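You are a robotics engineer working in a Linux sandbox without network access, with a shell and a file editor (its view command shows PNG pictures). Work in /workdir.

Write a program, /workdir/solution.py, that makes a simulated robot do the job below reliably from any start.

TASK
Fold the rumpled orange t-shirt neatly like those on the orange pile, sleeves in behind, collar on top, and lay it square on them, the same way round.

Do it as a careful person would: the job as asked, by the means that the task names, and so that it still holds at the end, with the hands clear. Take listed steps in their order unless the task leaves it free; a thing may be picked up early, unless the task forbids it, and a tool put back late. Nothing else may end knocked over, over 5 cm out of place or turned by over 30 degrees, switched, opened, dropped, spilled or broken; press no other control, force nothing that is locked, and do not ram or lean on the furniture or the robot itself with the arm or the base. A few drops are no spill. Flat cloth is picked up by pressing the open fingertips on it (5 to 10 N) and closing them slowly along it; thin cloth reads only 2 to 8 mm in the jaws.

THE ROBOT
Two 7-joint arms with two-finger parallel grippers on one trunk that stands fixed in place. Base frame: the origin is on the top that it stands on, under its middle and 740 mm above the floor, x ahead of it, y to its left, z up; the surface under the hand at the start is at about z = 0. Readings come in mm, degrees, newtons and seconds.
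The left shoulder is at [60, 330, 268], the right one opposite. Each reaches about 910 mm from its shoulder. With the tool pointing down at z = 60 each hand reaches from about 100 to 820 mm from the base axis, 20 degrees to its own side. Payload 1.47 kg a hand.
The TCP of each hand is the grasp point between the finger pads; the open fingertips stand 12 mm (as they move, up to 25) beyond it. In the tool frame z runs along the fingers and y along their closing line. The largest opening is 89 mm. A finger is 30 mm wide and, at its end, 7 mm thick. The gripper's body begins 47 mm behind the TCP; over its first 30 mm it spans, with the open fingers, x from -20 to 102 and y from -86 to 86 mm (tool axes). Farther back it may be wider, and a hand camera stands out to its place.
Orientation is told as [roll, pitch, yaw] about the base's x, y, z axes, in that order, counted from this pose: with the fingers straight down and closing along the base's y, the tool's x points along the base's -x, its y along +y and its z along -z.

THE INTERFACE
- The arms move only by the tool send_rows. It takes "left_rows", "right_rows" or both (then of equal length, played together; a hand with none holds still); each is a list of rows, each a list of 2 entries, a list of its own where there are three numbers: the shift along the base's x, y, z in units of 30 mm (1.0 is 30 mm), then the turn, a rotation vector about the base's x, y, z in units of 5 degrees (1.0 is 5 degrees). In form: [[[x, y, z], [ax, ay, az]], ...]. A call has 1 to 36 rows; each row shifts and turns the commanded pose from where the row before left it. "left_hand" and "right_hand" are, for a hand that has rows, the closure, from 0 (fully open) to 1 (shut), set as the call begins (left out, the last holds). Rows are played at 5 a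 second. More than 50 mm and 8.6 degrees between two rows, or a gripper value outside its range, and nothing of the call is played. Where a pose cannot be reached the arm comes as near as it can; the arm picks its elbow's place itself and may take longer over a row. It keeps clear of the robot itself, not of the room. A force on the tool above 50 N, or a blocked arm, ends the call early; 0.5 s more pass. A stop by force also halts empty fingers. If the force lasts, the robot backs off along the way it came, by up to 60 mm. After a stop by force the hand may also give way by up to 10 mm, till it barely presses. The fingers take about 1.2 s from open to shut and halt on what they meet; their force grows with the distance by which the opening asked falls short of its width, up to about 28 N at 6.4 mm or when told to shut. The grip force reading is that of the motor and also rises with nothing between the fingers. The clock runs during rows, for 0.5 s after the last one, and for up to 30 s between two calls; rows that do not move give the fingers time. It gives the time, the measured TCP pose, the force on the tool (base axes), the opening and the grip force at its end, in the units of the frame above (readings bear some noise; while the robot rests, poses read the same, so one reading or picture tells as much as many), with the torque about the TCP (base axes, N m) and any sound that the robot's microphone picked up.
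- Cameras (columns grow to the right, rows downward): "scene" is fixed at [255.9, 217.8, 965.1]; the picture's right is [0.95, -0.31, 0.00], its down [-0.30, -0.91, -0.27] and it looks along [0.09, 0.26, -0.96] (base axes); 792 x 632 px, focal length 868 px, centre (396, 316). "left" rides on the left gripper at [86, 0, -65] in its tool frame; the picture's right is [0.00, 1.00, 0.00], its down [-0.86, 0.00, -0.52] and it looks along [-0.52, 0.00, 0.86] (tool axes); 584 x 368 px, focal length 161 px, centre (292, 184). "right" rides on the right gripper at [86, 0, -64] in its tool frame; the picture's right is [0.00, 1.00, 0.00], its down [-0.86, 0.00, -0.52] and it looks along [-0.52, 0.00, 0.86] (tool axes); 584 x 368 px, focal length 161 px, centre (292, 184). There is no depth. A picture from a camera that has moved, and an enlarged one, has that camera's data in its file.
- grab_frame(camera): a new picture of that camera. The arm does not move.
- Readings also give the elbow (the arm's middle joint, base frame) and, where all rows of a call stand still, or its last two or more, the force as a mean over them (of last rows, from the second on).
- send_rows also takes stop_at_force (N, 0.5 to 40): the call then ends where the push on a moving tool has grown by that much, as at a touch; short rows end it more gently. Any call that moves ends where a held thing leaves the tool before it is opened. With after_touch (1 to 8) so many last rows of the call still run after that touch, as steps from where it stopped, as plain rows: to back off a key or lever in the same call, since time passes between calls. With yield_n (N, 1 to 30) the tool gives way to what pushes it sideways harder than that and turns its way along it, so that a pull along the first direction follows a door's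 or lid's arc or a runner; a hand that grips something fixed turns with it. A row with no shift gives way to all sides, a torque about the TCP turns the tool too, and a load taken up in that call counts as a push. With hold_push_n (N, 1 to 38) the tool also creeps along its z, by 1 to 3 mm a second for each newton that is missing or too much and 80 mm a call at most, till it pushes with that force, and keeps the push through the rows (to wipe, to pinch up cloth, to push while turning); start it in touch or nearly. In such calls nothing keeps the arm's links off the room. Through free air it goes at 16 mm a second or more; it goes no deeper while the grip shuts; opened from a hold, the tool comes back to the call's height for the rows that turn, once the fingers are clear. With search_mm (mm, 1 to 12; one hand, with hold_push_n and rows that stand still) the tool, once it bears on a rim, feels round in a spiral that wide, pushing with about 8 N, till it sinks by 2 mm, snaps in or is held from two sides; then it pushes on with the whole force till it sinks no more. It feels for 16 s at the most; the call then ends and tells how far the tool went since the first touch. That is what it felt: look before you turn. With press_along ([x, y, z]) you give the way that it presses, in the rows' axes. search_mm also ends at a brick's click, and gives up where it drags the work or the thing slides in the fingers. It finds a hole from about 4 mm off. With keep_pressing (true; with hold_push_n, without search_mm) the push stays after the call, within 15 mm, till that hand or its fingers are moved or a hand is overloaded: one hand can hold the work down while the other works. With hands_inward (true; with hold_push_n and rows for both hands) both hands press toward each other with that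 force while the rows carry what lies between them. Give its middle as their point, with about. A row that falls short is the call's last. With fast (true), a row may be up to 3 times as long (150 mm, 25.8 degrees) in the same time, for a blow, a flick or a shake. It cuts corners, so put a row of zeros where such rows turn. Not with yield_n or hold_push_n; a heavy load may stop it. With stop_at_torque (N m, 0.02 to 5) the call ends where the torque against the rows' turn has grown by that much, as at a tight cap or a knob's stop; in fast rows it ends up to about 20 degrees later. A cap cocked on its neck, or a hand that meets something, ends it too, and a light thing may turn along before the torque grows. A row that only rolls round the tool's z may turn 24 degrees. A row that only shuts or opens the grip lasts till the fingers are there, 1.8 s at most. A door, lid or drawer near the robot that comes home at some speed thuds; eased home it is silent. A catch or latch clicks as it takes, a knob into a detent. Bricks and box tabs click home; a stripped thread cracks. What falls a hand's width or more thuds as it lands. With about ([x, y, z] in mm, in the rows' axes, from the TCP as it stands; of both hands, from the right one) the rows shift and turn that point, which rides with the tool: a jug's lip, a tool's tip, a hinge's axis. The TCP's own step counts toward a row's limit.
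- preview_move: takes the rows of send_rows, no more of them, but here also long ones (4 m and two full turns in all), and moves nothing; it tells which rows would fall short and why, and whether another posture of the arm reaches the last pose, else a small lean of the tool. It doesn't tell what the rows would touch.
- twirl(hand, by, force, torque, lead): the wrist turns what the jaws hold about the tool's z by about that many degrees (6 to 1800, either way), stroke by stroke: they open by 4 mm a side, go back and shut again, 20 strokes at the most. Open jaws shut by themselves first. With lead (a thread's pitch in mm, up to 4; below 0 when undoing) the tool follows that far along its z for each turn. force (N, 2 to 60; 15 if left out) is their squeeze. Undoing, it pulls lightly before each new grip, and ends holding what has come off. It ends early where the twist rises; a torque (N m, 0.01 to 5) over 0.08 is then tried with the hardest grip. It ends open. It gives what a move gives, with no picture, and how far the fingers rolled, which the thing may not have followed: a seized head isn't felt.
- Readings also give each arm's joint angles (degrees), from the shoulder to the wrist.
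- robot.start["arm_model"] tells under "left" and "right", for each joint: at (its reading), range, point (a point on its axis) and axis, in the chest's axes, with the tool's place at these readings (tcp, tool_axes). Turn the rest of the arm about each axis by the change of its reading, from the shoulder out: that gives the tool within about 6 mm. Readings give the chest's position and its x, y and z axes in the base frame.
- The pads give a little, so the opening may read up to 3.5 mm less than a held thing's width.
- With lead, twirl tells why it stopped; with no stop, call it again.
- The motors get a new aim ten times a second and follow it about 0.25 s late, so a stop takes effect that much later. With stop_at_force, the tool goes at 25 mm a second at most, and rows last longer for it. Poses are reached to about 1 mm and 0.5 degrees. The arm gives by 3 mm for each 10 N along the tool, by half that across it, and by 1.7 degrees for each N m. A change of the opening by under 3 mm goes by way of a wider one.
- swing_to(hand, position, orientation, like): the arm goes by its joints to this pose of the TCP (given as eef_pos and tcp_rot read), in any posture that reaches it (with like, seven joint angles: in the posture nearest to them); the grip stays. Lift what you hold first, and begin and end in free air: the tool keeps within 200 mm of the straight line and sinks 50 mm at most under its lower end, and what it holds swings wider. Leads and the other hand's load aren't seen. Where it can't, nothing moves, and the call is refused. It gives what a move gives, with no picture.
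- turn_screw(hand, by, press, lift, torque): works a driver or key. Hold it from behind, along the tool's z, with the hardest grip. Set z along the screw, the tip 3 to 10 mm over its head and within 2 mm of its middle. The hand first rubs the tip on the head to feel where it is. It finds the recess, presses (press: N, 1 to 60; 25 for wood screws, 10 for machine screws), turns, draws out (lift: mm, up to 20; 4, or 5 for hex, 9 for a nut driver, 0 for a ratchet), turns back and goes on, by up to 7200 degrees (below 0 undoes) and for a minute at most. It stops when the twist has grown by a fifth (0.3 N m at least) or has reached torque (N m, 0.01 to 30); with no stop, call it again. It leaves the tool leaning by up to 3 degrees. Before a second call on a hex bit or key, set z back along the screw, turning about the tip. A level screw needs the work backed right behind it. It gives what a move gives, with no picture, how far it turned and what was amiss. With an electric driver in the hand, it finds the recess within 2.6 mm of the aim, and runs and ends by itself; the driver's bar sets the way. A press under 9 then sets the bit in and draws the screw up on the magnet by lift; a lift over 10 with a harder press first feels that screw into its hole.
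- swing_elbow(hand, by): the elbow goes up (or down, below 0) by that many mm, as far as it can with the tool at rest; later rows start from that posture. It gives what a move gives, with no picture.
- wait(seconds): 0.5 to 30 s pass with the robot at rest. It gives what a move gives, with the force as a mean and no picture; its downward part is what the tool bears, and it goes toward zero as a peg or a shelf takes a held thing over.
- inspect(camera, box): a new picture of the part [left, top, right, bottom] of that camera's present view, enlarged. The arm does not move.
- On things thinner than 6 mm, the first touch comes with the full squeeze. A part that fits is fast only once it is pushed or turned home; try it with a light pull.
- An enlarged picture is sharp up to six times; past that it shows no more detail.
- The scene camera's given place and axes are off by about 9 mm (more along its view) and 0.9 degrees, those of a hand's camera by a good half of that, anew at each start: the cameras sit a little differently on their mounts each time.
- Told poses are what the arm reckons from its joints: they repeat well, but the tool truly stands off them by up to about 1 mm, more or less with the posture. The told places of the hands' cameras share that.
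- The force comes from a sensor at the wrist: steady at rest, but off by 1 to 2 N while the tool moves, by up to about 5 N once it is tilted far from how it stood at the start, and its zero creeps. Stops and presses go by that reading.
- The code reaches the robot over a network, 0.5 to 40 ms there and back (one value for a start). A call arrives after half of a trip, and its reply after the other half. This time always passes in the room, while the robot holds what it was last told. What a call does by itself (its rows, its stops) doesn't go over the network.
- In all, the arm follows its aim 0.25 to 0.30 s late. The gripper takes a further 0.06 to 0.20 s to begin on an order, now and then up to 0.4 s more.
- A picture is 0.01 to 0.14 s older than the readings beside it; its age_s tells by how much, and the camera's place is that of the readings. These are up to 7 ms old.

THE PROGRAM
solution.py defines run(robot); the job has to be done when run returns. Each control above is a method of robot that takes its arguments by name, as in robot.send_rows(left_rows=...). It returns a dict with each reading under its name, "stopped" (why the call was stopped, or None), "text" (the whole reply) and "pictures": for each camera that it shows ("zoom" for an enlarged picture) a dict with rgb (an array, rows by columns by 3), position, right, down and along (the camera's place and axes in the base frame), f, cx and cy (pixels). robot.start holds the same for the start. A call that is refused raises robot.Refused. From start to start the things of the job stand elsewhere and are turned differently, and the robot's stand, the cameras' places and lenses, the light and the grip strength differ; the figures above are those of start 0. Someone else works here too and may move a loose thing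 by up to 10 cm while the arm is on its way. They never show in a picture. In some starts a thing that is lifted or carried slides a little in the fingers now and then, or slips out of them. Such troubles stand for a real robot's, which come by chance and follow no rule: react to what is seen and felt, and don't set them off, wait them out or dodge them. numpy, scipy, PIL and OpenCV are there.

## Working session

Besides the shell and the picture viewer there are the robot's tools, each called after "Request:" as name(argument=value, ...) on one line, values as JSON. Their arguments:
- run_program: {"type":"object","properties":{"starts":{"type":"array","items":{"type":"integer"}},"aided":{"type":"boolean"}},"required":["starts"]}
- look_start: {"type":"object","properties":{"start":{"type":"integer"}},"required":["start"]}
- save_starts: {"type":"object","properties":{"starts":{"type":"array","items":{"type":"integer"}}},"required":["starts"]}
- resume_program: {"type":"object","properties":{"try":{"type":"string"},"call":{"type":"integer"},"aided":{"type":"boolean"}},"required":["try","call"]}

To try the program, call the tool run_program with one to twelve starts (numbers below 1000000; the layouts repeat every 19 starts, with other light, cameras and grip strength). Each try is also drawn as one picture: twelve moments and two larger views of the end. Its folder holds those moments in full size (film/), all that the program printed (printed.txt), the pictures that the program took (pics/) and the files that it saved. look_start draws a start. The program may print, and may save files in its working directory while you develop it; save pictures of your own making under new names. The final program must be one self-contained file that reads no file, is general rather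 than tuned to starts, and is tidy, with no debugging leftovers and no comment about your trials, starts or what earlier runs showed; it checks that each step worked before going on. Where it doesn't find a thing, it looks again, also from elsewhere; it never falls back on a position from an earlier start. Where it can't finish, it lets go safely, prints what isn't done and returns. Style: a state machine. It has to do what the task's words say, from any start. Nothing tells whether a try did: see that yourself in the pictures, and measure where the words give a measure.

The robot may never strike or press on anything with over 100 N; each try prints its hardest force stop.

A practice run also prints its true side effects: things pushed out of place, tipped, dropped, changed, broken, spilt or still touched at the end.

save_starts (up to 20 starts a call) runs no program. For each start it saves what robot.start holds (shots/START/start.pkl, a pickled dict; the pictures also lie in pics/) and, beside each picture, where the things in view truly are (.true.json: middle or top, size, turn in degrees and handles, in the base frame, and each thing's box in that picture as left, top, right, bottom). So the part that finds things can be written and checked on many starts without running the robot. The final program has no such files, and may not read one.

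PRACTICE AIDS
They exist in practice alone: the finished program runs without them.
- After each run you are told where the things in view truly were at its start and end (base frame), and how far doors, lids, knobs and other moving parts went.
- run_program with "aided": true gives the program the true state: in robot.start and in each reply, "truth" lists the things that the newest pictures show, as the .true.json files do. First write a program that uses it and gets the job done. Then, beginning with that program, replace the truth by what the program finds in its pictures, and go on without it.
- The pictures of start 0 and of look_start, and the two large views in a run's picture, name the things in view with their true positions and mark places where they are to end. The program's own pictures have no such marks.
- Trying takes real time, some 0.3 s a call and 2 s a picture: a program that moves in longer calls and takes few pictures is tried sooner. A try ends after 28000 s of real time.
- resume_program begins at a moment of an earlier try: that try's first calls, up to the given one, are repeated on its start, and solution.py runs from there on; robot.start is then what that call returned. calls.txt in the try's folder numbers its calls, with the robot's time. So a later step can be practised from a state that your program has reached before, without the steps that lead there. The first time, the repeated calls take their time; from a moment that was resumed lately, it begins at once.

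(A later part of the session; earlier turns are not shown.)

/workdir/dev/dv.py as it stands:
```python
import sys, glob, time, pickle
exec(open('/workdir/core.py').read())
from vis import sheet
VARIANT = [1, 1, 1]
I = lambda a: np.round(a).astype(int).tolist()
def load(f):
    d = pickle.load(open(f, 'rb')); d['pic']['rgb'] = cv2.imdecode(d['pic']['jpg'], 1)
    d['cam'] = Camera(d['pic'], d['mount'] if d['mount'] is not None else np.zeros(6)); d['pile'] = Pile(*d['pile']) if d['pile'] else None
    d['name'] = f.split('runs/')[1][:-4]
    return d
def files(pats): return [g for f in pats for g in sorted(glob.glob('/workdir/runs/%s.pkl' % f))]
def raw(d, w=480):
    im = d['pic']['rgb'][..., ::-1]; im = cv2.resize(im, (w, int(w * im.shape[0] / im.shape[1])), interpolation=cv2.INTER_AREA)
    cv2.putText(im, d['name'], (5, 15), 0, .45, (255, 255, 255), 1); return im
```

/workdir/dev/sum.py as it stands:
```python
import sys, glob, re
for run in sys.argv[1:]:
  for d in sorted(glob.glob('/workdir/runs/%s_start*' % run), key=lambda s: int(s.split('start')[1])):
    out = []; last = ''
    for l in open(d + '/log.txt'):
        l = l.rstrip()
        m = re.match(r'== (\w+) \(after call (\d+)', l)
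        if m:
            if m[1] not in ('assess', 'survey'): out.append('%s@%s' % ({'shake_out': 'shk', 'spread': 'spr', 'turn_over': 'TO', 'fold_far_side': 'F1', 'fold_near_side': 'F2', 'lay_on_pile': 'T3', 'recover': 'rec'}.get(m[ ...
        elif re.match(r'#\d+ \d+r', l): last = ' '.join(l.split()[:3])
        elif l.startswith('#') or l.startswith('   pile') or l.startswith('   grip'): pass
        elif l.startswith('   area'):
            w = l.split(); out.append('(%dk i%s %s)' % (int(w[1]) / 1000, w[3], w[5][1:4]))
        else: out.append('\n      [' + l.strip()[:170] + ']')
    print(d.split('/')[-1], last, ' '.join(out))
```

```bash
cd /workdir; sed -n 520,600p src/c_job.py; cat src/b_arms.py
```

```text
        for _ in range(2):
            arms.move(pace=30, rest=2, **self.abreast(apart, self.station(-125, 470)))
            before = self.pile
            if not self.follow_pile('left') or self.pile is before:
                break
        self.placings += 1
        arms.move(pace=22, **self.abreast(apart, self.station(-125, 440), self.station(80, 245),
                                          self.station(245, 200)))
        arms.move(pace=22, **self.abreast(apart, self.station(120, 212), self.station(20, 115),
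                                          self.station(-91 + bite, 28)))
        arms.open(HANDS, 22)
        back = -unit(self.pile.angle)
        arms.move(pace=20, **{hand: arms.shifted(hand, at(40 * back, 2), at(45 * back, 90)) for hand in HANDS})
        return self.check

    def station(self, along, height):
        pile = self.pile
        return at(pile.centre + along * unit(pile.angle), pile.top + height), pile.angle + 90

    def check(self):
        """The new print must lie over the old one, and nothing may stick out."""
        self.arms.move(left=[Aim(vec(400, 330, 330), 30)])
        self.withdraw()
        faults = self.faults(self.arms.picture('right', around(self.pile.centre, self.pile.top, 240)))
        if not faults:
            return None
        if self.placings >= MOST_PLACINGS:
            raise Hopeless(' and '.join(faults))
        print('check:', ' and '.join(faults))
        return self.take_from_pile

    def faults(self, camera):
        """What is amiss with the shirt on the pile."""
        pile = self.pile
        top, score = match_print(pile, View(camera, pile.top + 22), 60, 15)
        if score < .7:
            return ['the print does not show smooth on top']
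        outline = max(outlines(View(camera, pile.top + 20).cloth, 0), key=lambda found: draw([found]).sum())
        along, across = ((outline - pile.centre) @ turning(pile.angle)).T
        sides = [side * across[(side * across > 0) & (abs(along) < 85)] for side in (-1, 1)]
        body = [np.percentile(side, 20) for side in sides]
        reach = [-across.min(), across.max()]
        shift = (top.centre - pile.centre) @ turning(pile.angle) - (0, (body[1] - body[0]) / 2)
        print('   score %.2f shift' % score, np.round(shift), 'turn %.1f' % (top.angle - pile.angle), 'body', np.round(body), 'reach', np.round(reach), 'ends', np.round([-along.min(), along.max()]))
        return [fault for fault, found in (
            ('it lies off the pile', max(reach) > 124 or abs(along).max() > 136 or not -28 < shift[0] < 6),
            ('it is too wide', sum(reach) > 235),
            ('it lies askew', abs(top.angle - pile.angle) > 7 or abs(shift[1]) > 18),
            ('something sticks out', max(np.subtract(reach, body)) > 13)) if found]

    # ---- when something went wrong

    def put_down(self):
        """Whatever is still held goes back onto the folding place."""
        arms = self.arms
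        holding = [hand for hand in HANDS if arms.holds(hand)]
        keep = holding[0] if holding and max(arms.tip(hand)[2] for hand in holding) > 45 else None
        free = [hand for hand in HANDS if hand != keep]
        arms.open(free, 45)
        arms.move(**{hand: arms.shifted(hand, max(0, 130 - arms.tip(hand)[2]) * UP) for hand in free})
        if keep is None:
            return
        arms.move(**{free[0]: [ASIDE[free[0]]]})
        if keep == 'left':
            self.draw_out()
            arms.move(left=arms.shifted('left', vec(0, 10, 50 - arms.tip('left')[2])))
        else:
            arms.move(right=[Aim(point, 65) for point in (vec(330, 200, 520), vec(300, 370, 480), vec(460, 340, 70))])
        arms.release(vec(0, 1), [keep], 40)

    def recover(self):
        self.turns += 1
        self.put_down()
        return self.assess if self.table_edge else self.survey


def run(robot):
    Job(robot).run()


# ------------------------------------------------------------------ the arms

SHOULDER = {'left': vec(60, 330, 268), 'right': vec(60, -330, 268)}
FULL_OPENING = 89.
EMPTY = 1.                   # jaws that read less hold nothing
STILL = [[0, 0, 0], [0, 0, 0]]

Aim = namedtuple('Aim', 'tip heading tilt roll', defaults=(0., 0.))
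Aim.__doc__ = """Where the fingertips go. The jaws close across the heading; tilt swings the fingers
along it and is changed as reach demands; roll swings them to its left."""


class Setback(Exception):
    """A step did not work out, and the job has to be taken up again from a fresh look."""


class Hopeless(Exception):
    """The job cannot be finished."""


def azimuth(hand, point):
    return bearing(np.asarray(point)[:2] - SHOULDER[hand][:2])


def span(hand, point):
    return dist(np.asarray(point)[:2], SHOULDER[hand][:2])


def tool_axes(heading, tilt, roll):
    angles = np.stack(np.broadcast_arrays(heading, roll, np.negative(tilt)), -1)
    return Rotation.from_euler('ZXY', angles, degrees=True).as_matrix() * (1, -1, -1)


def tip_offset(axes):
    """From the TCP to the lowest edge of the nearly shut fingertips."""
    return 23 * axes[..., 2] - 12 * axes[..., 0] * np.clip(6 * axes[..., 2:, 0], -1, 1)


def tool_pose(hand, aim):
    """TCP and axes for an aim, tilted so that the arm neither stretches out nor backs its elbow into the wall."""
    tilts = aim.tilt + np.arange(-70., 71.)
    axes = tool_axes(aim.heading, tilts, aim.roll)
    tcps, fingers = aim.tip - tip_offset(axes), axes[..., 2]
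    flange = tcps - 247 * fingers - SHOULDER[hand]
    aside = flange - fingers * (flange * fingers).sum(1, keepdims=True)
    wrist = flange - 76 * aside / np.linalg.norm(aside, axis=1, keepdims=True)
    reach = np.linalg.norm(wrist, axis=1)
    upper_arm = np.degrees(np.arctan2(np.hypot(wrist[:, 0], wrist[:, 1]), wrist[:, 2])
                           - np.arccos(np.clip((298 ** 2 + reach ** 2 - 351 ** 2) / (2 * 298 * reach), -1, 1)))
    cost = (abs(tilts - aim.tilt) + 3 * np.maximum(0, reach - 606) + 10 * np.maximum(0, -22 - upper_arm)
            + np.maximum(0, 190 - reach))
    best = int(np.argmin(cost))
    return tcps[best], axes[best]


def blend(a, b, share):
    return Aim(*(p + share * (q - p) for p, q in zip(a, b)))


class Linkage:
    """One arm's joints, to foresee where its elbow drifts as it follows rows with the least joint motion."""

    def __init__(self, model, chest):
        self.zero, self.axes = np.array(model['at']), np.array(model['axis'])
        self.points = np.vstack([model['point'], model['tcp']]) + chest

    def posed(self, angles):
        axes, points = self.axes.copy(), self.points.copy()
        for joint, angle in enumerate(angles - self.zero):
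            turn = Rotation.from_rotvec(axes[joint] * angle, degrees=True).as_matrix()
            axes[joint:] = axes[joint:] @ turn.T
            points[joint:] = points[joint] + (points[joint:] - points[joint]) @ turn.T
        return axes, points

    def step(self, angles, row):
        axes, points = self.posed(angles)
        jacobian = np.vstack([np.cross(axes, points[7] - points[:7]).T / 1000, axes.T])
        return np.degrees(np.linalg.pinv(jacobian, .01) @ vec(*np.multiply(row[0], .03), *np.radians(row[1]) * 5))

    def safe_rows(self, angles, rows):
        """How many of the rows can be played before the elbow nears the wall or hangs far to one side."""
        angles = np.array(angles, float)
        for count, row in enumerate(rows):
            angles += self.step(angles + self.step(angles, row) / 2, row)
            shoulder, elbow, wrist = self.posed(angles)[1][[1, 3, 5]]
            aside = abs((elbow - shoulder)[:2] @ unit(bearing(wrist - shoulder) + 90))
            if aside > 150 or aside > 25 and elbow[0] < -65:
                return count
        return len(rows)


class Arms:
    """Both arms, with their grippers and cameras."""

    def __init__(self, robot):
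        self.robot, self.readings = robot, dict(robot.start)
        self.shut = set()
        self.mount = {hand: np.zeros(6) for hand in HANDS}
        self.first = {hand: (robot.start['pictures'][hand], *self.pose(hand)) for hand in HANDS}
        self.linkage = {hand: Linkage(robot.start['arm_model'][hand], robot.start['chest position']) for hand in HANDS}

    def pose(self, hand):
        turn = Rotation.from_euler('xyz', self.readings[hand + '_tcp_rot'], degrees=True).as_matrix()
        return vec(*self.readings[hand + '_eef_pos']), turn * (-1, 1, -1)

    def aim(self, hand):
        tcp, axes = self.pose(hand)
        heading, roll, pitch = Rotation.from_matrix(axes * (1, -1, -1)).as_euler('ZXY', degrees=True)
        return Aim(tcp + tip_offset(axes), wrap(heading, azimuth(hand, tcp)), -pitch, roll)

    def tip(self, hand):
        return self.aim(hand).tip

    def shifted(self, hand, *offsets):
        """Aims at these offsets from where the hand is now."""
        aim = self.aim(hand)
        return [aim._replace(tip=aim.tip + offset) for offset in offsets]

    def holds(self, hand):
        return hand in self.shut and self.readings[hand + '_gripper_width'] > EMPTY

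    def check_holds(self):
        for hand in sorted(self.shut):
            if not self.holds(hand):
                raise Setback(f'the cloth slipped from the {hand} hand')

    def send(self, rows, openings=None, **options):
        """Play rows, as many calls as it takes; gives why they stopped early, if they did."""
        for hand, opening in (openings or {}).items():
            options[hand + '_hand'] = 1 - opening / FULL_OPENING
            (self.shut.discard if opening else self.shut.add)(hand)
        done, total = 0, len(next(iter(rows.values())))
        while done < total:
            count = min(36, total - done)
            if 'hold_push_n' not in options:
                count = min(self.clear_elbow(hand, r[done:done + count]) for hand, r in rows.items())
            reply = self.robot.send_rows(**{hand + '_rows': r[done:done + count] for hand, r in rows.items()},
                                         **options)
            self.readings.update(reply)
            if reply['stopped']:
                return reply['stopped']
            done += count
        return None

    def clear_elbow(self, hand, rows):
        """Swing the elbow up if the rows would soon take it astray; gives how many may then be played."""
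        count = self.linkage[hand].safe_rows(self.readings[hand + '_joint angles'], rows)
        if count < min(len(rows), 4) and rows[0] != STILL:
            self.readings.update(self.robot.swing_elbow(hand=hand, by=120))
            count = self.linkage[hand].safe_rows(self.readings[hand + '_joint angles'], rows)
        return max(count, min(len(rows), 2))

    def rows_for(self, ways, pace):
        aims = {hand: self.aim(hand) for hand in ways}
        poses = {hand: self.pose(hand) for hand in ways}
        rows = {hand: [] for hand in ways}
        for leg in zip(*ways.values()):
            goals = dict(zip(ways, leg))
            count = max(math.ceil(max(dist(goals[hand].tip, aims[hand].tip) / pace,
                                      dist(goals[hand][1:], aims[hand][1:]) / 8, 1)) for hand in ways)
            for share in np.arange(1, count + 1) / count:
                reached = {hand: tool_pose(hand, blend(aims[hand], goals[hand], share)) for hand in ways}
                steps = {hand: (reached[hand][0] - poses[hand][0],
                                Rotation.from_matrix(reached[hand][1] @ poses[hand][1].T).as_rotvec(degrees=True))
                         for hand in ways}
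                parts = max(math.ceil(max(np.linalg.norm(shift) / 49, np.linalg.norm(turn) / 8.5, 1))
                            for shift, turn in steps.values())
                for hand, (shift, turn) in steps.items():
                    rows[hand] += [[(shift / parts / 30).tolist(), (turn / parts / 5).tolist()]] * parts
                poses = reached
            aims = goals
        return rows

    def move(self, pace=42, rest=0, openings=None, **ways):
        """Take each hand through its list of aims, pace mm to a row, and check that it all went well."""
        rows = {hand: r + [STILL] * rest for hand, r in self.rows_for(ways, pace).items()}
        stopped = self.send(rows, openings)
        self.check_holds()
        for hand, way in ways.items():
            if dist(self.tip(hand), way[-1].tip) > 15:
                raise Setback(f'the {hand} hand fell short: {stopped}')

    def open(self, hands, opening):
        self.send({hand: [STILL] for hand in hands}, dict.fromkeys(hands, opening))

    def pinch(self, opening=38, **spots):
        """Press the open fingertips on the cloth at each aim, and close them along it."""
        ways = {}
        for hand, spot in spots.items():
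            fingers = tool_pose(hand, spot)[1][:, 2]
            ways[hand] = [spot._replace(tip=spot.tip + offset) for offset in (30 * UP - 70 * fingers, 40 * UP, 9 * UP)]
        self.move(openings=dict.fromkeys(spots, opening), **ways)
        self.send({hand: [STILL] * 5 for hand in spots}, hold_push_n=6)
        self.send({hand: [STILL] for hand in spots}, dict.fromkeys(spots, 0), hold_push_n=6)
        for hand in spots:
            if not self.holds(hand):
                raise Setback(f'the {hand} hand caught no cloth')

    def stretch(self, most, slack):
        """Draw the hands apart until the cloth is taut; gives their distance, less the slack."""
        along = self.tip('left') - self.tip('right')
        along /= np.linalg.norm(along)
        ways = {'left': self.shifted('left', along * most / 2), 'right': self.shifted('right', -along * most / 2)}
        self.send(self.rows_for(ways, 4), stop_at_force=1.6)
        self.check_holds()
        return dist(self.tip('left'), self.tip('right')) - slack

    def release(self, away, hands=HANDS, opening=24):
        """Let go of cloth that lies on something, and back off without lifting it."""
        self.open(hands, opening)
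        self.move(pace=30, **{hand: self.shifted(hand, at(8 * away, 12), at(22 * away, 80)) for hand in hands})

    def picture(self, hand, points=None):
        """A picture by that hand's camera, enlarged to the points if any are given."""
        if points is None:
            return Camera(self.robot.grab_frame(camera=hand)['pictures'][hand], self.mount[hand])
        first, first_tcp, first_axes = self.first[hand]
        tcp, axes = self.pose(hand)
        pixels = Camera(first).project(first_tcp + (np.asarray(points) - tcp) @ axes @ first_axes.T)
        size = vec(*first['rgb'].shape[1::-1])
        low = np.clip(pixels.min(0), 0, size - 40)
        box = [*low, *np.clip(pixels.max(0), low + 40, size)]
        reply = self.robot.inspect(camera=hand, box=[int(edge) for edge in box])
        return Camera(reply['pictures']['zoom'], self.mount[hand])
```

```bash
cd /workdir/dev; python sum.py 028
```

```text
028_start0 #219 3898r 545.0s (29k i190 .00) shk@29 shk@40 spr@47 (104k i1276 .94) shk@58 spr@66 (65k i869 .00) shk@79 spr@89 (112k i1408 .90) shk@100 spr@113 (123k i0 .94) shk@124 spr@134 (93k i0 .95) TO@145 (83k i0 .84) shk@157 spr@164 (88k i0 .90) shk@175 spr@183 (78k i0 .87) TO@196 (109k i998 .93) TO@207 (139k i0 .94) TO@218 
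      [stopping] 
      [The shirt lies folded on the pile.]
028_start1 #264 3825r 608.9s (30k i231 .00) shk@29 shk@40 spr@47 (65k i0 .00) shk@58 spr@65 (115k i1542 .95) TO@76 (135k i0 .93) TO@87 (161k i2916 .97) F1@99 F2@107 
      [strip angle 93.4 wav 1.7 collar 108.1 miss 2.3 len 494 widths [333, 361, 293, 290, 288, 285]] T3@116 
      [strip angle 93.3 wav 2.1 collar 114.2 miss 2.3 len 487 widths [226, 215, 213, 211, 215, 212]] check@134 
      [score 0.96 shift [-23.  -5.] turn -1.5 body [104. 110.] reach [109. 116.] ends [132. 119.]] 
      [PASSED] take_from_pile@144 shk@146 shk@165 spr@172 (90k i1172 .92) TO@183 (142k i0 .92) TO@194 (151k i0 .95) TO@205 (157k i2416 .98) F1@216 F2@224 
      [strip angle 93.5 wav 1.8 collar 104.0 miss 2.3 len 488 widths [311, 355, 286, 285, 288, 290]] T3@233 
      [strip angle 94.3 wav 2.8 collar 110.3 miss 2.5 len 481 widths [217, 214, 210, 206, 199, 193]] check@251 
      [score 0.89 shift [-16.  -2.] turn 3.0 body [ 89. 110.] reach [108. 117.] ends [119. 127.]] 
      [check: something sticks out] take_from_pile@263 
      [stopping] 
      [The shirt lies folded on the pile.]
028_start2 #223 3775r 532.0s (30k i242 .00) shk@29 shk@40 spr@47 (104k i614 .94) shk@58 spr@66 (51k i73 .00) shk@77 spr@87 (140k i0 .97) shk@98 spr@107 (93k i0 .93) TO@118 (160k i2895 .96) F1@129 F2@137 
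      [strip angle 89.7 wav 1.2 collar 116.0 miss 2.0 len 488 widths [311, 366, 303, 291, 290, 291]] 
      [! stopped in row 15 (left hand): the arm was blocked (arm near the other arm); the commanded pose is now the measured one] 
      [fold_near_side: the right hand fell short: stopped in row 15 (left hand): the arm was blocked (arm near the other arm); the commanded pose is now the measured one] rec@141 (145k i0 .97) TO@146 (161k i2738 .98) F1@157 F2@165 
      [strip angle 88.9 wav 1.6 collar 112.0 miss 2.7 len 484 widths [303, 354, 294, 289, 287, 287]] T3@174 
      [strip angle 89.7 wav 2.0 collar 122.0 miss 2.6 len 478 widths [222, 215, 209, 211, 210, 207]] 
      [Folding again: a shoulder is not folded square.] F1@177 F2@185 
      [strip angle 87.7 wav 0.9 collar 108.1 miss 2.6 len 488 widths [316, 364, 295, 297, 298, 298]] T3@194 
      [strip angle 88.0 wav 2.5 collar 120.1 miss 2.1 len 479 widths [222, 212, 209, 209, 208, 208]] 
      [lay_on_pile: a shoulder is not folded square] rec@197 (98k i0 .95) shk@202 spr@209 (106k i0 .96) shk@222 
      [stopping] 
      [The shirt lies folded on the pile.]
028_start4 #232 3845r 553.9s (30k i189 .00) shk@31 shk@42 spr@49 (97k i1877 .92) shk@64 spr@72 (54k i307 .00) shk@85 shk@97 spr@104 (115k i3062 .97) TO@115 (148k i0 .98) TO@126 (153k i2361 .97) F1@138 F2@147 
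      [strip angle 88.5 wav 0.9 collar 115.9 miss 2.8 len 487 widths [321, 357, 281, 280, 280, 282]] T3@157 
      [strip angle 88.5 wav 0.9 collar 119.9 miss 2.8 len 480 widths [221, 214, 208, 205, 197, 195]] check@174 
      [score 0.90 shift [-20.  -2.] turn 1.5 body [ 88. 119.] reach [116. 139.] ends [125. 110.]] 
      [check: it lies off the pile and it is too wide and something sticks out] take_from_pile@188 shk@190 shk@209 spr@216 (111k i0 .94) TO@231 
      [stopping] 
      [The shirt lies folded on the pile.]
028_start5 #227 3883r 558.7s (30k i322 .00) shk@31 shk@42 spr@49 (101k i1317 .93) shk@60 spr@68 (52k i469 .00) shk@79 
      [shake_out: the cloth slipped from the left hand] rec@84 (41k i1678 .00) shk@89 shk@101 spr@108 (120k i2778 .94) TO@119 (134k i0 .95) TO@130 
      [! right hand out of reach, approached as far as the arm can: row 14 (row 14: the arm would meet the other arm; short by 31.0 mm and 3.0 degrees)] 
      [turn_over: the right hand fell short: None] rec@135 
      [! the left upper arm leant on something, up to 9 N] 
      [! the left upper arm leant on something, up to 9 N] 
      [! the left upper arm leant on something, up to 14 N] (57k i0 .00) shk@148 spr@157 (71k i0 .00) shk@168 spr@178 (122k i0 .91) TO@189 (122k i2286 .96) shk@200 spr@213 (137k i0 .96) shk@226 
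      [stopping] 
      [The shirt lies folded on the pile.]
028_start6 #194 2919r 425.7s (31k i197 .00) shk@33 shk@44 spr@51 (108k i1383 .94) shk@62 spr@69 (95k i0 .93) TO@80 (170k i0 .96) TO@91 (162k i2164 .96) F1@104 F2@112 
      [strip angle 94.1 wav 1.7 collar 120.4 miss 2.7 len 498 widths [307, 367, 303, 292, 293, 293]] T3@123 
      [strip angle 95.1 wav 2.5 collar 124.3 miss 2.9 len 494 widths [229, 219, 213, 211, 205, 200]] 
      [Folding again: a shoulder is not folded square.] F1@126 F2@134 
      [strip angle 92.0 wav 2.2 collar 112.1 miss 2.3 len 502 widths [326, 379, 307, 295, 300, 304]] T3@143 
      [strip angle 92.1 wav 1.2 collar 120.1 miss 2.3 len 493 widths [239, 221, 209, 209, 206, 204]] 
      [Folding again: the strip is too wide, too narrow or lopsided.] F1@146 F2@154 
      [strip angle 93.0 wav 2.0 collar 112.1 miss 1.8 len 500 widths [340, 376, 307, 297, 300, 303]] T3@163 
      [strip angle 93.2 wav 1.0 collar 116.1 miss 2.0 len 492 widths [224, 210, 204, 196, 201, 207]] check@180 
      [score 0.97 shift [-9. -8.] turn 3.0 body [103. 102.] reach [115. 113.] ends [120. 124.]] 
      [PASSED] 
      [The shirt lies folded on the pile.]
028_start9 #214 3839r 537.6s (29k i238 .00) shk@29 shk@40 spr@47 (108k i994 .95) shk@58 spr@66 (50k i103 .00) shk@77 shk@89 spr@96 (95k i843 .88) shk@107 shk@123 spr@130 (83k i101 .90) shk@141 spr@155 (105k i3161 .88) shk@166 spr@173 (75k i261 .86) TO@184 (129k i2576 .97) shk@195 spr@202 (118k i3035 .97) TO@213 
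      [stopping] 
      [The shirt lies folded on the pile.]
028_start12 #224 3674r 526.8s (30k i153 .00) shk@31 shk@44 shk@55 spr@62 (122k i0 .93) TO@73 (134k i657 .96) TO@84 (155k i0 .97) TO@95 (156k i2110 .97) F1@106 F2@114 
      [strip angle 89.8 wav 1.2 collar 116.0 miss 3.1 len 496 widths [287, 351, 294, 280, 282, 284]] T3@123 
      [strip angle 89.9 wav 1.8 collar 106.0 miss 3.3 len 488 widths [222, 208, 201, 201, 198, 189]] 
      [Folding again: a shoulder is not folded square.] F1@126 F2@134 
      [strip angle 89.2 wav 1.7 collar 101.9 miss 3.2 len 498 widths [297, 360, 293, 283, 289, 293]] T3@143 
      [strip angle 89.2 wav 2.2 collar 119.9 miss 3.3 len 487 widths [223, 210, 205, 204, 206, 208]] 
      [Folding again: a shoulder is not folded square.] F1@146 F2@154 
      [strip angle 88.1 wav 2.1 collar 111.8 miss 3.3 len 495 widths [296, 361, 294, 289, 290, 290]] T3@163 
      [strip angle 88.0 wav 2.4 collar 103.8 miss 3.4 len 486 widths [221, 209, 201, 193, 197, 199]] 
      [lay_on_pile: a shoulder is not folded square] rec@166 (95k i0 .94) shk@171 spr@181 (99k i0 .95) shk@193 spr@201 (98k i1372 .92) TO@212 (148k i0 .97) TO@223 
      [stopping] 
      [The shirt lies folded on the pile.]
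028_start13 #236 3579r 548.0s (29k i205 .00) shk@31 shk@42 spr@49 (96k i235 .92) shk@60 spr@68 (124k i0 .95) TO@79 (148k i2189 .97) F1@90 F2@98 
      [strip angle 89.7 wav 1.6 collar 100.0 miss 3.0 len 485 widths [294, 352, 282, 282, 285, 292]] 
      [! stopped in row 1 (right hand): the arm was blocked (arm near the robot's body); the commanded pose is now the measured one] 
      [fold_near_side: the right hand fell short: stopped in row 1 (right hand): the arm was blocked (arm near the robot's body); the commanded pose is now the measured one] rec@105 (136k i0 .96) TO@110 (150k i2332 .97) F1@121 F2@129 
      [strip angle 98.4 wav 3.7 collar 114.8 miss 3.0 len 486 widths [290, 348, 293, 284, 286, 289]] 
      [! stopped in row 3 (left hand): the arm was blocked (arm near the other arm); the commanded pose is now the measured one] 
      [fold_near_side: the right hand fell short: stopped in row 3 (left hand): the arm was blocked (arm near the other arm); the commanded pose is now the measured one] rec@136 (137k i0 .95) shk@141 spr@148 (102k i0 .95) TO@159 (152k i2516 .96) F1@170 F2@178 
      [strip angle 96.1 wav 2.4 collar 116.8 miss 3.4 len 479 widths [293, 342, 283, 285, 287, 286]] T3@187 
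      [strip angle 96.6 wav 3.4 collar 122.8 miss 3.2 len 475 widths [214, 200, 196, 196, 197, 193]] 
      [Folding again: a shoulder is not folded square.] F1@190 F2@198 
      [strip angle 94.8 wav 1.7 collar 108.2 miss 2.5 len 478 widths [314, 349, 285, 286, 288, 290]] T3@207 
      [strip angle 95.1 wav 1.2 collar 114.1 miss 2.3 len 475 widths [213, 203, 200, 199, 207, 209]] check@221 
      [score 0.92 shift [-20.  -4.] turn 6.0 body [ 89. 112.] reach [102. 115.] ends [128. 122.]] 
      [check: something sticks out] take_from_pile@235 
      [stopping] 
      [The shirt lies folded on the pile.]
028_start16 #221 3697r 540.6s (31k i288 .00) shk@29 shk@40 shk@51 spr@58 (92k i0 .94) TO@69 (154k i0 .95) TO@80 (152k i2811 .95) F1@91 F2@99 
      [strip angle 89.1 wav 22.6 collar 120.0 miss 3.1 len 485 widths [276, 350, 298, 268, 266, 245]] 
      [fold_near_side: the shirt does not lie straight] rec@102 (131k i0 .96) shk@107 spr@114 (96k i0 .92) TO@125 (152k i2697 .97) F1@136 F2@144 
      [strip angle 88.6 wav 1.1 collar 111.9 miss 2.6 len 492 widths [314, 360, 295, 292, 296, 303]] 
      [fold_near_side: the hem does not lie spread and free] rec@147 (146k i0 .97) shk@152 spr@159 (90k i0 .93) TO@170 (106k i0 .81) shk@181 spr@190 (118k i0 .95) shk@201 spr@209 (109k i0 .96) shk@220 
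      [stopping] 
      [The shirt lies folded on the pile.]
028_start17 #237 3742r 558.9s (31k i211 .00) shk@30 shk@43 spr@50 (102k i182 .94) shk@61 spr@68 (129k i0 .94) shk@79 spr@86 (121k i1429 .94) shk@97 spr@107 (107k i0 .94) TO@118 (157k i1976 .97) F1@129 F2@137 
      [strip angle 89.3 wav 1.0 collar 107.9 miss 2.6 len 498 widths [306, 366, 299, 285, 287, 289]] T3@146 
      [strip angle 88.8 wav 1.1 collar 116.0 miss 2.5 len 489 widths [227, 211, 208, 203, 197, 192]] 
      [Folding again: a shoulder is not folded square.] F1@149 F2@157 
      [strip angle 89.0 wav 1.8 collar 107.9 miss 3.1 len 498 widths [306, 368, 301, 285, 288, 286]] T3@166 
      [strip angle 88.3 wav 1.2 collar 109.9 miss 3.1 len 491 widths [227, 214, 209, 209, 208, 209]] 
      [Folding again: a shoulder is not folded square.] F1@169 F2@177 
      [strip angle 88.5 wav 1.5 collar 111.9 miss 2.0 len 495 widths [318, 372, 302, 290, 292, 292]] T3@186 
      [strip angle 87.7 wav 0.7 collar 118.1 miss 2.4 len 484 widths [228, 213, 203, 196, 197, 194]] 
      [Folding again: a shoulder is not folded square.] F1@189 F2@199 
      [strip angle 98.4 wav 1.9 collar 106.3 miss 1.8 len 495 widths [330, 370, 299, 297, 298, 298]] T3@208 
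      [strip angle 97.9 wav 1.0 collar 118.1 miss 2.1 len 487 widths [229, 217, 205, 190, 188, 189]] 
      [Folding again: a shoulder is not folded square.] F1@211 F2@219 
      [strip angle 99.7 wav 2.4 collar 106.0 miss 1.9 len 499 widths [330, 372, 300, 297, 299, 301]] T3@228 
      [strip angle 99.6 wav 1.3 collar 116.5 miss 2.1 len 489 widths [231, 223, 214, 204, 191, 190]] 
      [lay_on_pile: the strip is too wide, too narrow or lopsided] rec@231 (99k i0 .92) shk@236 
      [stopping] 
      [The shirt lies folded on the pile.]
028_start18 #313 4365r 720.4s (30k i222 .00) shk@29 shk@40 spr@47 (81k i717 .86) shk@58 spr@66 (82k i773 .88) TO@77 (137k i0 .95) TO@90 (152k i2021 .96) TO@101 (157k i0 .97) TO@112 (155k i2019 .97) F1@123 F2@131 
      [strip angle 93.5 wav 2.2 collar 102.1 miss 3.4 len 489 widths [306, 356, 287, 282, 284, 281]] T3@140 
      [strip angle 94.3 wav 1.9 collar 106.6 miss 3.2 len 487 widths [218, 208, 205, 206, 206, 200]] 
      [Folding again: a shoulder is not folded square.] F1@143 F2@151 
      [strip angle 92.2 wav 1.3 collar 106.2 miss 2.8 len 494 widths [312, 362, 290, 285, 285, 285]] T3@160 
      [strip angle 93.1 wav 1.0 collar 118.3 miss 3.1 len 487 widths [214, 200, 200, 199, 197, 195]] 
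      [lay_on_pile: a shoulder is not folded square] rec@163 (95k i0 .93) shk@168 spr@175 (66k i0 .00) shk@186 spr@194 (96k i0 .93) TO@205 (153k i2611 .97) F1@216 F2@224 
      [strip angle 94.3 wav 3.5 collar 110.4 miss 3.2 len 486 widths [305, 357, 293, 290, 289, 288]] T3@233 
      [strip angle 94.4 wav 4.0 collar 128.2 miss 3.1 len 479 widths [219, 208, 207, 199, 197, 195]] 
      [Folding again: the strip is too wide, too narrow or lopsided.] F1@236 F2@244 
      [strip angle 92.4 wav 1.4 collar 112.1 miss 2.5 len 486 widths [320, 364, 293, 292, 293, 294]] T3@253 
      [strip angle 93.1 wav 1.5 collar 126.1 miss 2.6 len 483 widths [218, 207, 198, 191, 199, 198]] 
      [Folding again: a shoulder is not folded square.] F1@256 F2@264 
      [strip angle 93.0 wav 1.5 collar 116.1 miss 2.3 len 489 widths [329, 367, 296, 296, 298, 297]] T3@273 
      [strip angle 92.9 wav 1.2 collar 124.0 miss 2.3 len 481 widths [232, 221, 213, 208, 195, 194]] 
      [Folding again: the strip is too wide, too narrow or lopsided.] F1@276 F2@284 
      [strip angle 93.0 wav 1.5 collar 120.1 miss 2.0 len 491 widths [336, 374, 302, 301, 300, 298]] T3@293 
      [strip angle 93.2 wav 0.7 collar 128.0 miss 2.0 len 481 widths [234, 225, 216, 209, 199, 200]] 
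      [Folding again: the strip is too wide, too narrow or lopsided.] F1@296 F2@304 
      [strip angle 92.5 wav 1.3 collar 122.1 miss 2.1 len 490 widths [341, 379, 306, 307, 304, 300]] 
      [fold_near_side: the collar would not be in the middle] rec@307 (152k i0 .98) shk@312 
      [stopping] 
      [The shirt lies folded on the pile.]
```

```bash
cd /workdir/dev; cat sh.py; cat f2.py; cat fin.py; ls ../runs/028_start17 | head -80
```

```text
# shoulder ends of strips: sh.py COLS RES s0 s1 pats
from ov import *
ims=[]
res=float(sys.argv[2]); s0,s1=float(sys.argv[3]),float(sys.argv[4])
for f in files(sys.argv[5:]):
    d=load(f); j,v=job_of(d)
    try: st=Strip(j.shirt,d['axis'] or 95)
    except Exception as e: print(f,e); continue
    S,T=np.meshgrid(np.arange(s0,s1,res),np.arange(-30,260,res),indexing='ij')
    P=st.table(np.dstack([S,T]))
    uv=d['cam'].project(np.dstack([P,np.full(S.shape,6)])).astype('f4')
    im=cv2.remap(d['pic']['rgb'],uv[...,0],uv[...,1],cv2.INTER_CUBIC)[...,::-1].copy()
    g=im[...,2].astype('f4'); m=(im[...,2].astype(int)-im[...,1])>30
    lo,hi=np.percentile(g[m],[.3,99.7]); im=np.where(m[...,None],np.clip((g-lo)/(hi-lo)*235+20,0,255)[...,None]*np.ones(3),im*.5).astype('u1')
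    cv2.putText(im,d['name'][:16],(3,13),0,.5,(0,255,255),1); ims.append(im)
sheet(ims,int(sys.argv[1]),'/workdir/pics/b.jpg')
from ov import *
import re
for f in files(sys.argv[1:]):
    d=load(f); j,v=job_of(d); st=Strip(j.shirt,d['axis']); sh=j.shirt
    L=open(f.rsplit('/',1)[0]+'/log.txt').read(); t=L[L.index('picture '+d['name'].split('/')[1]):][:3000]
    if 'lay_on_pile' not in t.split('== ')[1][:20]: continue
    cuff = sh.corner(st.table(vec(SLEEVE_TIP[1], st.collar + SLEEVE_TIP[0])), unit(st.angle + 105))
    corner = sh.corner(st.table(vec(st.length, st.collar + HALF_WIDTH)), unit(st.angle + 45))
    R=[(I(st.local(vec(*eval(m[1])[:2]))),I(st.local(vec(*eval(m[2])[:2])))) for m in re.finditer(r'L (\[.*?\]) F.*?R (\[.*?\]) F',t.split('== ')[0])]
    m=re.findall(r'strip angle.*(collar \S+).*(widths .*)',t)
    print(d['name'][:16],'cuff',I(st.local(cuff)),'corner',I(st.local(corner)),'pinch LR',R[-4],'land LR',R[-2],m[0][0],*m[1])
from dv import *
def pile_ortho(d, T, z, half=200, res=.6):
    ang = T['yaw'] - 90; c = vec(*T['centre'][:2])
    g = np.arange(-half, half, res); S, U = np.meshgrid(g, g, indexing='ij')
    P = c + S[..., None] * unit(ang) + U[..., None] * unit(ang + 90)
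    uv = d['cam'].project(np.dstack([P, np.full(S.shape, z)])).astype('f4')
    im = cv2.remap(d['pic']['rgb'], uv[..., 0], uv[..., 1], cv2.INTER_CUBIC)[..., ::-1].copy()
    Q = lambda s, u: (int((u + half) / res), int((s + half) / res))
    cv2.rectangle(im, Q(-122, -107.5), Q(122, 107.5), (255, 255, 0), 1)
    loc = lambda p: ((vec(*p[:2]) - c) @ turning(ang))
    out = ''
    for t in d['truth'] or []:
        if t['name'] == 'orange t-shirt':
            for n, p in zip(('H', 'H', 'S', 'S', 'N'), t['own_corners'] + [t['neck']]):
                cv2.circle(im, Q(*loc(p)), 3, (255, 255, 255), -1); cv2.putText(im, n, Q(*loc(p)), 0, .6, (255, 255, 255), 2); out += ' %s%s' % (n, I([*loc(p), p[2]]))
            out += ' box ' + str(I([loc(p) for p in t['corners']])) + ' top %d' % t['top_z']
    cv2.putText(im, d['name'], (5, 15), 0, .5, (255, 255, 255), 1)
    return im, out
def top_truth(f):
    for g in sorted(glob.glob(f.rsplit('/', 1)[0] + '/*.pkl'))[::-1] + sorted(glob.glob('/workdir/runs/02[56]_start%d/*survey_right.pkl' % (int(f.split('_start')[1].split('/')[0]) % 19))):
        tr = [t for t in pickle.load(open(g, 'rb'))['truth'] or [] if t['name'].startswith('folded') and t['centre'][2] > 30]
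        if tr: return tr[0]
if __name__ == '__main__':
    ims = []
    for f in files(sys.argv[3:]):
        d = load(f); T = top_truth(f); p = d['pile']
        if T is None: T = {'yaw': p.angle + 91.3, 'centre': p.centre + (0, 4.5)}
        im, out = pile_ortho(d, T, 62, 185, float(sys.argv[2])); ims.append(im)
        print(d['name'], 'pile est', I((p.centre - T['centre'][:2]) @ turning(T['yaw'] - 90)), round(p.angle - T['yaw'] + 90, 1), round(p.top), out)
    sheet(ims, int(sys.argv[1]), '/workdir/pics/b.jpg')
003_survey_right.pkl
005_survey_right.pkl
007_survey_right.pkl
009_survey_right.pkl
011_survey_right.pkl
013_survey_left.pkl
016_survey_left.pkl
019_survey_left.pkl
021_survey_left.pkl
023_survey_left.pkl
026_survey_right.pkl
027_survey_left.pkl
029_assess_right.pkl
030_assess_left.pkl
037_shake_out_right.pkl
050_shake_out_right.pkl
060_assess_right.pkl
061_assess_left.pkl
068_shake_out_right.pkl
078_assess_right.pkl
079_assess_left.pkl
086_shake_out_right.pkl
096_assess_right.pkl
097_assess_left.pkl
107_shake_out_right.pkl
117_assess_right.pkl
118_assess_left.pkl
128_assess_right.pkl
129_assess_left.pkl
139_fold_near_side_right.pkl
140_fold_near_side_left.pkl
148_lay_on_pile_right.pkl
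149_lay_on_pile_left.pkl
159_fold_near_side_right.pkl
160_fold_near_side_left.pkl
168_lay_on_pile_right.pkl
169_lay_on_pile_left.pkl
179_fold_near_side_right.pkl
180_fold_near_side_left.pkl
188_lay_on_pile_right.pkl
189_lay_on_pile_left.pkl
201_fold_near_side_right.pkl
202_fold_near_side_left.pkl
210_lay_on_pile_right.pkl
211_lay_on_pile_left.pkl
221_fold_near_side_right.pkl
222_fold_near_side_left.pkl
230_lay_on_pile_right.pkl
231_lay_on_pile_left.pkl
235_assess_right.pkl
236_assess_left.pkl
238_shake_out_right.pkl
239_shake_out_left.pkl
calls.txt
film
film.png
job.pk
log.txt
pics
printed.txt
solution.py
```

```bash
cd /workdir; cat src/a_vision.py
```

```text
"""Fold a rumpled t-shirt like those on the pile and lay it square on them.

The shirt is shaken out and laid flat with its collar to the robot's right, both
sides are folded onto its back, and the strip is folded in half as it is laid on
the pile. Every step starts from a fresh look; what went wrong is spread again.
Lengths are in mm and angles in degrees, in the base frame.
"""
import math
from collections import namedtuple

import cv2
import numpy as np
from scipy.optimize import least_squares, minimize
from scipy.spatial.transform import Rotation

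HANDS = ('left', 'right')
UP = np.array([0., 0., 1.])


# ---------------------------------------------------------------- geometry

def vec(*values):
    return np.array(values, float)


def unit(angle):
    return vec(math.cos(math.radians(angle)), math.sin(math.radians(angle)))


def bearing(v):
    return math.degrees(math.atan2(v[1], v[0]))


def wrap(angle, about=0., period=360.):
    return (angle - about + period / 2) % period - period / 2 + about


def turning(angle):
    return np.column_stack([unit(angle), unit(angle + 90)])


def at(xy, z):
    return vec(xy[0], xy[1], z)


def dist(a, b):
    return float(np.linalg.norm(np.subtract(a, b)))


def densify(corners, spacing):
    """Evenly spaced points round a closed polygon."""
    sides = zip(corners, np.roll(corners, -1, axis=0))
    return np.vstack([np.linspace(a, b, max(1, round(dist(a, b) / spacing)), endpoint=False)
                      for a, b in sides])


def rectangle(centre, angle, length, width):
    corners = vec((1, 1), (-1, 1), (-1, -1), (1, -1)) * (length / 2, width / 2)
    return centre + corners @ turning(angle).T


# ------------------------------------------------------ maps of the table top

MAP_ORIGIN = vec(0, -400)
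MAP_SHAPE = (1320, 720)      # one pixel to the mm; rows run along y


def disc(diameter):
    return cv2.getStructuringElement(cv2.MORPH_ELLIPSE, (diameter, diameter))


def morph(mask, operation, diameter):
    return cv2.morphologyEx(mask.astype(np.uint8), operation, disc(diameter)) > 0


def draw(polygons, cell=1):
    mask = np.zeros((MAP_SHAPE[0] // cell, MAP_SHAPE[1] // cell), np.uint8)
    for polygon in polygons:
        if len(polygon) > 2:
            pixels = (polygon - MAP_ORIGIN - (cell - 1) / 2) / cell
            cv2.fillPoly(mask, [np.round(pixels * 16).astype(np.int32)], 1, shift=4)
    return mask.view(bool)


def sample(grid, points):
    pixels = np.round(points - MAP_ORIGIN).astype(int)
    return grid[np.clip(pixels[..., 1], 0, MAP_SHAPE[0] - 1), np.clip(pixels[..., 0], 0, MAP_SHAPE[1] - 1)]


def points_of(mask):
    return np.argwhere(mask)[:, ::-1] + MAP_ORIGIN


def outlines(mask, least_area):
    """Outer outlines of the mask's blobs, the largest first."""
    found = cv2.findContours(mask.astype(np.uint8), cv2.RETR_EXTERNAL, cv2.CHAIN_APPROX_NONE)[0]
    found = sorted((c for c in found if cv2.contourArea(c) >= least_area), key=cv2.contourArea, reverse=True)
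    return [c[:, 0] + MAP_ORIGIN for c in found]


def depth_in(mask):
    """Distance to the mask's edge: positive inside, negative outside."""
    inner, outer = (cv2.distanceTransform(m.astype(np.uint8), cv2.DIST_L2, 5) for m in (mask, ~mask))
    return np.where(mask, inner - .5, .5 - outer)


class Camera:
    """A picture and where it was taken; mount corrects the told place and axes."""

    def __init__(self, picture, mount=np.zeros(6)):
        axes = np.column_stack([picture['right'], picture['down'], picture['along']])
        self.picture = picture
        self.position = picture['position'] + axes @ mount[:3]
        self.axes = axes @ Rotation.from_rotvec(mount[3:], degrees=True).as_matrix()
        self.lens = vec((picture['f'], 0, picture['cx'] - .5), (0, picture['f'], picture['cy'] - .5), (0, 0, 1))

    def project(self, points):
        rays = (np.asarray(points, float) - self.position) @ self.axes @ self.lens.T
        return rays[..., :2] / np.maximum(rays[..., 2:], 1.)

    def onto(self, points, z):
        """Where the sight lines through the points meet the level z."""
        rays = np.asarray(points, float) - self.position
        return (self.position + rays * (z - self.position[2]) / rays[..., 2:])[..., :2]

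    def plan(self, z):
        """The picture redrawn as a map of the level z."""
        plane = np.column_stack([(1, 0, 0), (0, 1, 0), at(MAP_ORIGIN, z) - self.position])
        return cv2.warpPerspective(self.picture['rgb'], self.lens @ self.axes.T @ plane, MAP_SHAPE[::-1],
                                   flags=cv2.INTER_LINEAR | cv2.WARP_INVERSE_MAP)


class View:
    """What a camera shows of one level, sorted by colour."""

    def __init__(self, camera, z):
        self.camera, self.z = camera, z
        r, g, b = cv2.split(cv2.GaussianBlur(camera.plan(z), (0, 0), 1).astype(np.float32))
        hue = (g - b) / np.maximum(r - b, 1)
        self.seen = morph(r + g + b > 0, cv2.MORPH_ERODE, 9)
        self.table = (g > 1.05 * r) & (g > 1.05 * b) & (g > 35)
        self.orange = morph((r - g > .22 * r) & (r - b > .45 * r) & (hue > .24) & (hue < .56) & (r > 40),
                            cv2.MORPH_OPEN, 5)
        self.cloth = draw(outlines(morph(self.orange, cv2.MORPH_CLOSE, 5), 300))
        self.paleness = b / np.maximum(r, 1)
        self.ink = morph(self.cloth, cv2.MORPH_ERODE, 9) & (self.paleness > .5) & (r > g) & (r > 110)

    def clutter(self):
        """Whatever is neither table nor orange cloth."""
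        return morph(self.seen & ~self.table & ~self.cloth, cv2.MORPH_OPEN, 21)


# ------------------------------------------------------------------ the pile

Pile = namedtuple('Pile', 'centre angle length width top ink')
Pile.__doc__ = 'angle points from the collar to the fold; ink is the print, in the axes of the pile.'


def edge_bearing(outline, guess):
    """Bearing of a rectangle's sides, from the parts of its outline that run straight."""
    chords = np.roll(outline, -60, axis=0) - outline
    bearings = wrap(np.degrees(np.arctan2(chords[:, 1], chords[:, 0])), guess, 90)
    return float(np.median(bearings[abs(bearings - guess) < 12])) if (abs(bearings - guess) < 12).any() else guess


def find_pile(view):
    """The most rectangular orange thing that shows a whole print."""
    best, best_fill = None, .85
    for outline in outlines(view.cloth, 25000):
        blob = draw([outline])
        ink, body = points_of(view.ink & blob), points_of(blob)
        if len(ink) < 600:
            continue
        angle = bearing(np.linalg.eigh(np.cov(ink.T))[1][:, 0])
        if (ink.mean(0) - body.mean(0)) @ unit(angle) < 0:
            angle += 180
        angle = wrap(edge_bearing(outline, angle))
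        low, high = np.percentile(body @ turning(angle), [3, 97], axis=0)
        length, width = (high - low) / .94
        fill = len(body) / (length * width)
        if fill > best_fill and 160 < width < 300 and 180 < length < 330:
            centre = turning(angle) @ vec((low[0] + high[0]) / 2, ink.mean(0) @ unit(angle + 90))
            best = Pile(centre, angle, length, width, view.z, (ink - centre) @ turning(angle))
            best_fill = fill
    return best


def footprint(pile, end_margin=0., side_margin=0.):
    return rectangle(pile.centre, pile.angle, pile.length + 2 * end_margin, pile.width + 2 * side_margin)


def print_of(pile):
    return pile.centre + pile.ink @ turning(pile.angle).T


def print_middle(view, pile):
    """The weighted middle of the pile's print, to a fraction of a mm."""
    near = morph(draw([cv2.convexHull(np.float32(print_of(pile)))[:, 0]]), cv2.MORPH_DILATE, 17)
    near &= morph(view.cloth, cv2.MORPH_ERODE, 9)
    weights = np.clip((view.paleness[near] - np.median(view.paleness[near]) - .08) / .4, 0, 1)
    return at(weights @ points_of(near) / weights.sum(), view.z)


def pile_shadow(pile, view, margin):
    """The part of the view's map that the pile hides."""
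    box = [at(corner, z) for corner in footprint(pile, margin, margin) for z in (0, pile.top)]
    return draw([cv2.convexHull(view.camera.onto(box, view.z).astype(np.float32))[:, 0]])


def match_print(pile, view, reach, turn):
    """Where the view shows the pile's print: the pile as it would then lie, and how well that fits."""
    picture = cv2.GaussianBlur(view.ink.astype(np.float32), (0, 0), 2.5)
    half = int(np.abs(pile.ink).max()) + 30
    picture = cv2.copyMakeBorder(picture, *[half + reach] * 4, cv2.BORDER_CONSTANT)
    x, y = np.round(pile.centre - MAP_ORIGIN).astype(int)
    window = picture[y:y + 2 * (half + reach) + 1, x:x + 2 * (half + reach) + 1]
    best = (pile, 0.)
    for angle in pile.angle + np.arange(-turn, turn + 1, 1.5):
        pattern = np.zeros((2 * half + 1, 2 * half + 1), np.float32)
        columns, rows = np.round(pile.ink @ turning(angle).T + half).astype(int).T
        pattern[rows, columns] = 1
        scores = cv2.matchTemplate(window, cv2.GaussianBlur(pattern, (0, 0), 2.5), cv2.TM_CCORR_NORMED)
        _, score, _, place = cv2.minMaxLoc(scores)
        if score > best[1]:
            best = (pile._replace(centre=vec(x, y) + MAP_ORIGIN + place - reach, angle=angle), score)
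    return best


def calibrate(sightings):
    """The camera's mount and the height of a mark, from sightings (camera, mark) made from all sides."""
    def errors(unknown):
        misses = [Camera(camera.picture, unknown[:6]).project(unknown[6:]) - camera.project(mark)
                  for camera, mark in sightings]
        scales = [[dist(camera.position, mark) / camera.picture['f']] for camera, mark in sightings]
        return np.concatenate([(np.array(misses) * scales).ravel() / .6, unknown[:3] / 3, unknown[3:6] / .35])
    solution = least_squares(errors, vec(*np.zeros(6), *sightings[0][1]), loss='soft_l1', f_scale=2).x
    return solution[:6], float(solution[8])


# ------------------------------------------------------------------ the shirt
# The flat shirt has its own axes: u across from the middle, v from the collar to the hem.

HALF_WIDTH, LENGTH = 177., 486.
NECK, SHOULDER_SEAM = vec(58, 0), vec(150, 38)
SLEEVE_TIP, HEM_CORNER = vec(268, 112), vec(HALF_WIDTH, LENGTH)
HALF_OUTLINE = vec((20, 19), (38, 14), (50, 7), NECK, (72, 8), SHOULDER_SEAM, SLEEVE_TIP, (215, 204),
                   (HALF_WIDTH, 194), HEM_CORNER)
OUTLINE = densify(np.vstack([HALF_OUTLINE, HALF_OUTLINE[::-1] * (-1, 1)]), 5)
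MIDDLE = vec(0, 225)
CHEST = vec(0, 150)
CELL = 3


class Pose:
    """A shirt lying with one straight fold at most: x, y, angle, fold angle, fold distance, two shrinkages."""
    STEP = vec(12, 12, 5, 8, 15, .04, .04)

    def __init__(self, values):
        self.values = np.asarray(values, float)
        self.angle, self.normal, self.fold = self.values[2], unit(self.values[3]), self.values[4]

    def beyond(self, points):
        return (points - MIDDLE) @ self.normal - self.fold

    def place(self, points):
        folded = points - MIDDLE - 2 * np.maximum(self.beyond(points), 0)[..., None] * self.normal
        return self.values[:2] + (folded * (1 - self.values[5:])) @ turning(self.angle).T

    def layers(self):
        placed, over = self.place(OUTLINE), self.beyond(OUTLINE) > 0
        return placed[~over], placed[over]

    def covered(self, point):
        """Whether another part of the shirt lies on or under this point."""
        beyond = self.beyond(point)
        other = self.layers()[0 if beyond > 0 else 1].astype(np.float32)
        return abs(beyond) > 55 and len(other) > 2 and cv2.pointPolygonTest(other, self.place(point), True) > -12


def radial_profile(points, centre):
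    offsets = points - centre
    bins = (np.degrees(np.arctan2(offsets[:, 1], offsets[:, 0])) // 6).astype(int) % 60
    profile = np.zeros(60)
    np.maximum.at(profile, bins, np.hypot(*offsets.T))
    return profile


def fold_catalogue():
    """Folded shapes with their centroids and radial profiles, to start the fit from."""
    folds = [(angle, fold) for angle in range(0, 360, 12) for fold in range(0, 260, 35)]
    entries = []
    for angle, fold in folds:
        layers = Pose((360, 260, 0, angle, fold, 0, 0)).layers()
        if len(layers[1]) > 15 or not entries or fold == 245 and angle == 0:
            centroid = np.argwhere(draw(layers, CELL)).mean(0)[::-1] * CELL + MAP_ORIGIN
            entries.append((angle, fold, vec(360, 260) - centroid, radial_profile(np.vstack(layers), centroid)))
    return entries


class Shirt:
    """The loose shirt as one view shows it."""

    def __init__(self, view, outline, hidden):
        self.outline, self.mask = outline, draw([outline])
        self.ink = points_of(view.ink & self.mask)
        self.centre = points_of(self.mask).mean(0)
        self.area = int(self.mask.sum())
        self.depth = depth_in(self.mask)
        self.hidden = morph(hidden, cv2.MORPH_DILATE, 9)
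        self.pose, self.fit = None, 0.

    def recognise(self, catalogue):
        """Fit the folded pattern to the outline; fit is their overlap, from 0 to 1."""
        def coarse(mask):
            return cv2.resize(mask.astype(np.float32), None, fx=1 / CELL, fy=1 / CELL, interpolation=cv2.INTER_AREA)
        inside = coarse(morph(self.mask, cv2.MORPH_DILATE, 3))
        outside = (1 - inside) * (1 - coarse(self.hidden))
        total = inside.sum()

        def misfit(values):
            mask = draw(Pose(values).layers(), CELL).view(np.uint8)
            count = cv2.countNonZero(mask)
            overlap = cv2.mean(inside, mask)[0] * count / (total + cv2.mean(outside, mask)[0] * count)
            return 1 - overlap + .8 * (values[5:] ** 2).sum() + 8 * (np.minimum(values[5:], 0) ** 2).sum()

        def refine(values, evaluations):
            simplex = values + np.vstack([np.zeros(7), np.diag(Pose.STEP)])
            found = minimize(misfit, values, method='Nelder-Mead',
                             options={'initial_simplex': simplex, 'maxfev': evaluations})
            return found.fun, found.x

        seen = radial_profile(self.outline, self.centre)
        turned = np.array([np.roll(seen, -k) for k in range(60)]) / seen.mean()
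        guesses = []
        for angle, fold, offset, profile in catalogue:
            gaps = np.abs(turned - profile / profile.mean()).mean(1)
            dips = np.flatnonzero((gaps <= np.roll(gaps, 1)) & (gaps <= np.roll(gaps, -1)))
            for k in dips[np.argsort(gaps[dips])[:2]]:
                values = vec(*(self.centre + turning(6 * k) @ offset), 6 * k, angle, fold, .03, .03)
                guesses.append((misfit(values), values))
        for keep, evaluations in ((24, 70), (7, 200), (2, 350)):
            guesses = [refine(values, evaluations) for _, values in sorted(guesses, key=lambda g: g[0])[:keep]]
        cost, values = min(guesses, key=lambda g: g[0])
        self.pose, self.fit = Pose(values), 1 - cost

    def snap(self, points, pivot, reach=40, turn=15):
        """Shift and turn the points onto the outline: gives that move, and the mean miss that is left."""
        shifts = np.mgrid[-reach:reach + 1:2, -reach:reach + 1:2].reshape(2, -1).T
        best = (np.inf,)
        for angle in np.arange(-turn, turn + 1, 2.5):
            tried = pivot + (points - pivot) @ turning(angle).T + shifts[:, None]
            misses = np.where(sample(self.hidden, tried), 3, np.minimum(abs(sample(self.depth, tried)), 12)).mean(1)
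            costs = misses + np.hypot(*shifts.T) / 60 + abs(angle) / 40
            k = int(np.argmin(costs))
            if costs[k] < best[0]:
                best = (costs[k], angle, shifts[k], misses[k])
        _, angle, shift, miss = best
        return (lambda p: pivot + (p - pivot) @ turning(angle).T + shift), float(miss)

    def local(self, mark, radius):
        """A map from the pattern to the table that holds near the mark, and its mean miss."""
        near = OUTLINE[np.hypot(*(OUTLINE - mark).T) < radius]
        near = near[(self.pose.beyond(near) > 0) == (self.pose.beyond(mark) > 0)]
        move, miss = self.snap(self.pose.place(near), self.pose.place(mark))
        return (lambda p: move(self.pose.place(p))), miss

    def corner(self, guess, outward, reach=60):
        """The point of the outline near the guess that lies farthest in that direction."""
        gaps = np.hypot(*(self.outline - guess).T)
        near = self.outline[gaps < max(reach, gaps.min() + 15)]
        return near[np.argmax(near @ outward)]

    def within(self, point, depth):
        """The nearest place that lies that deep inside the outline."""
        inner = points_of(self.depth >= min(depth, self.depth.max()))
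        return inner[np.argmin(np.hypot(*(inner - point).T))]
```

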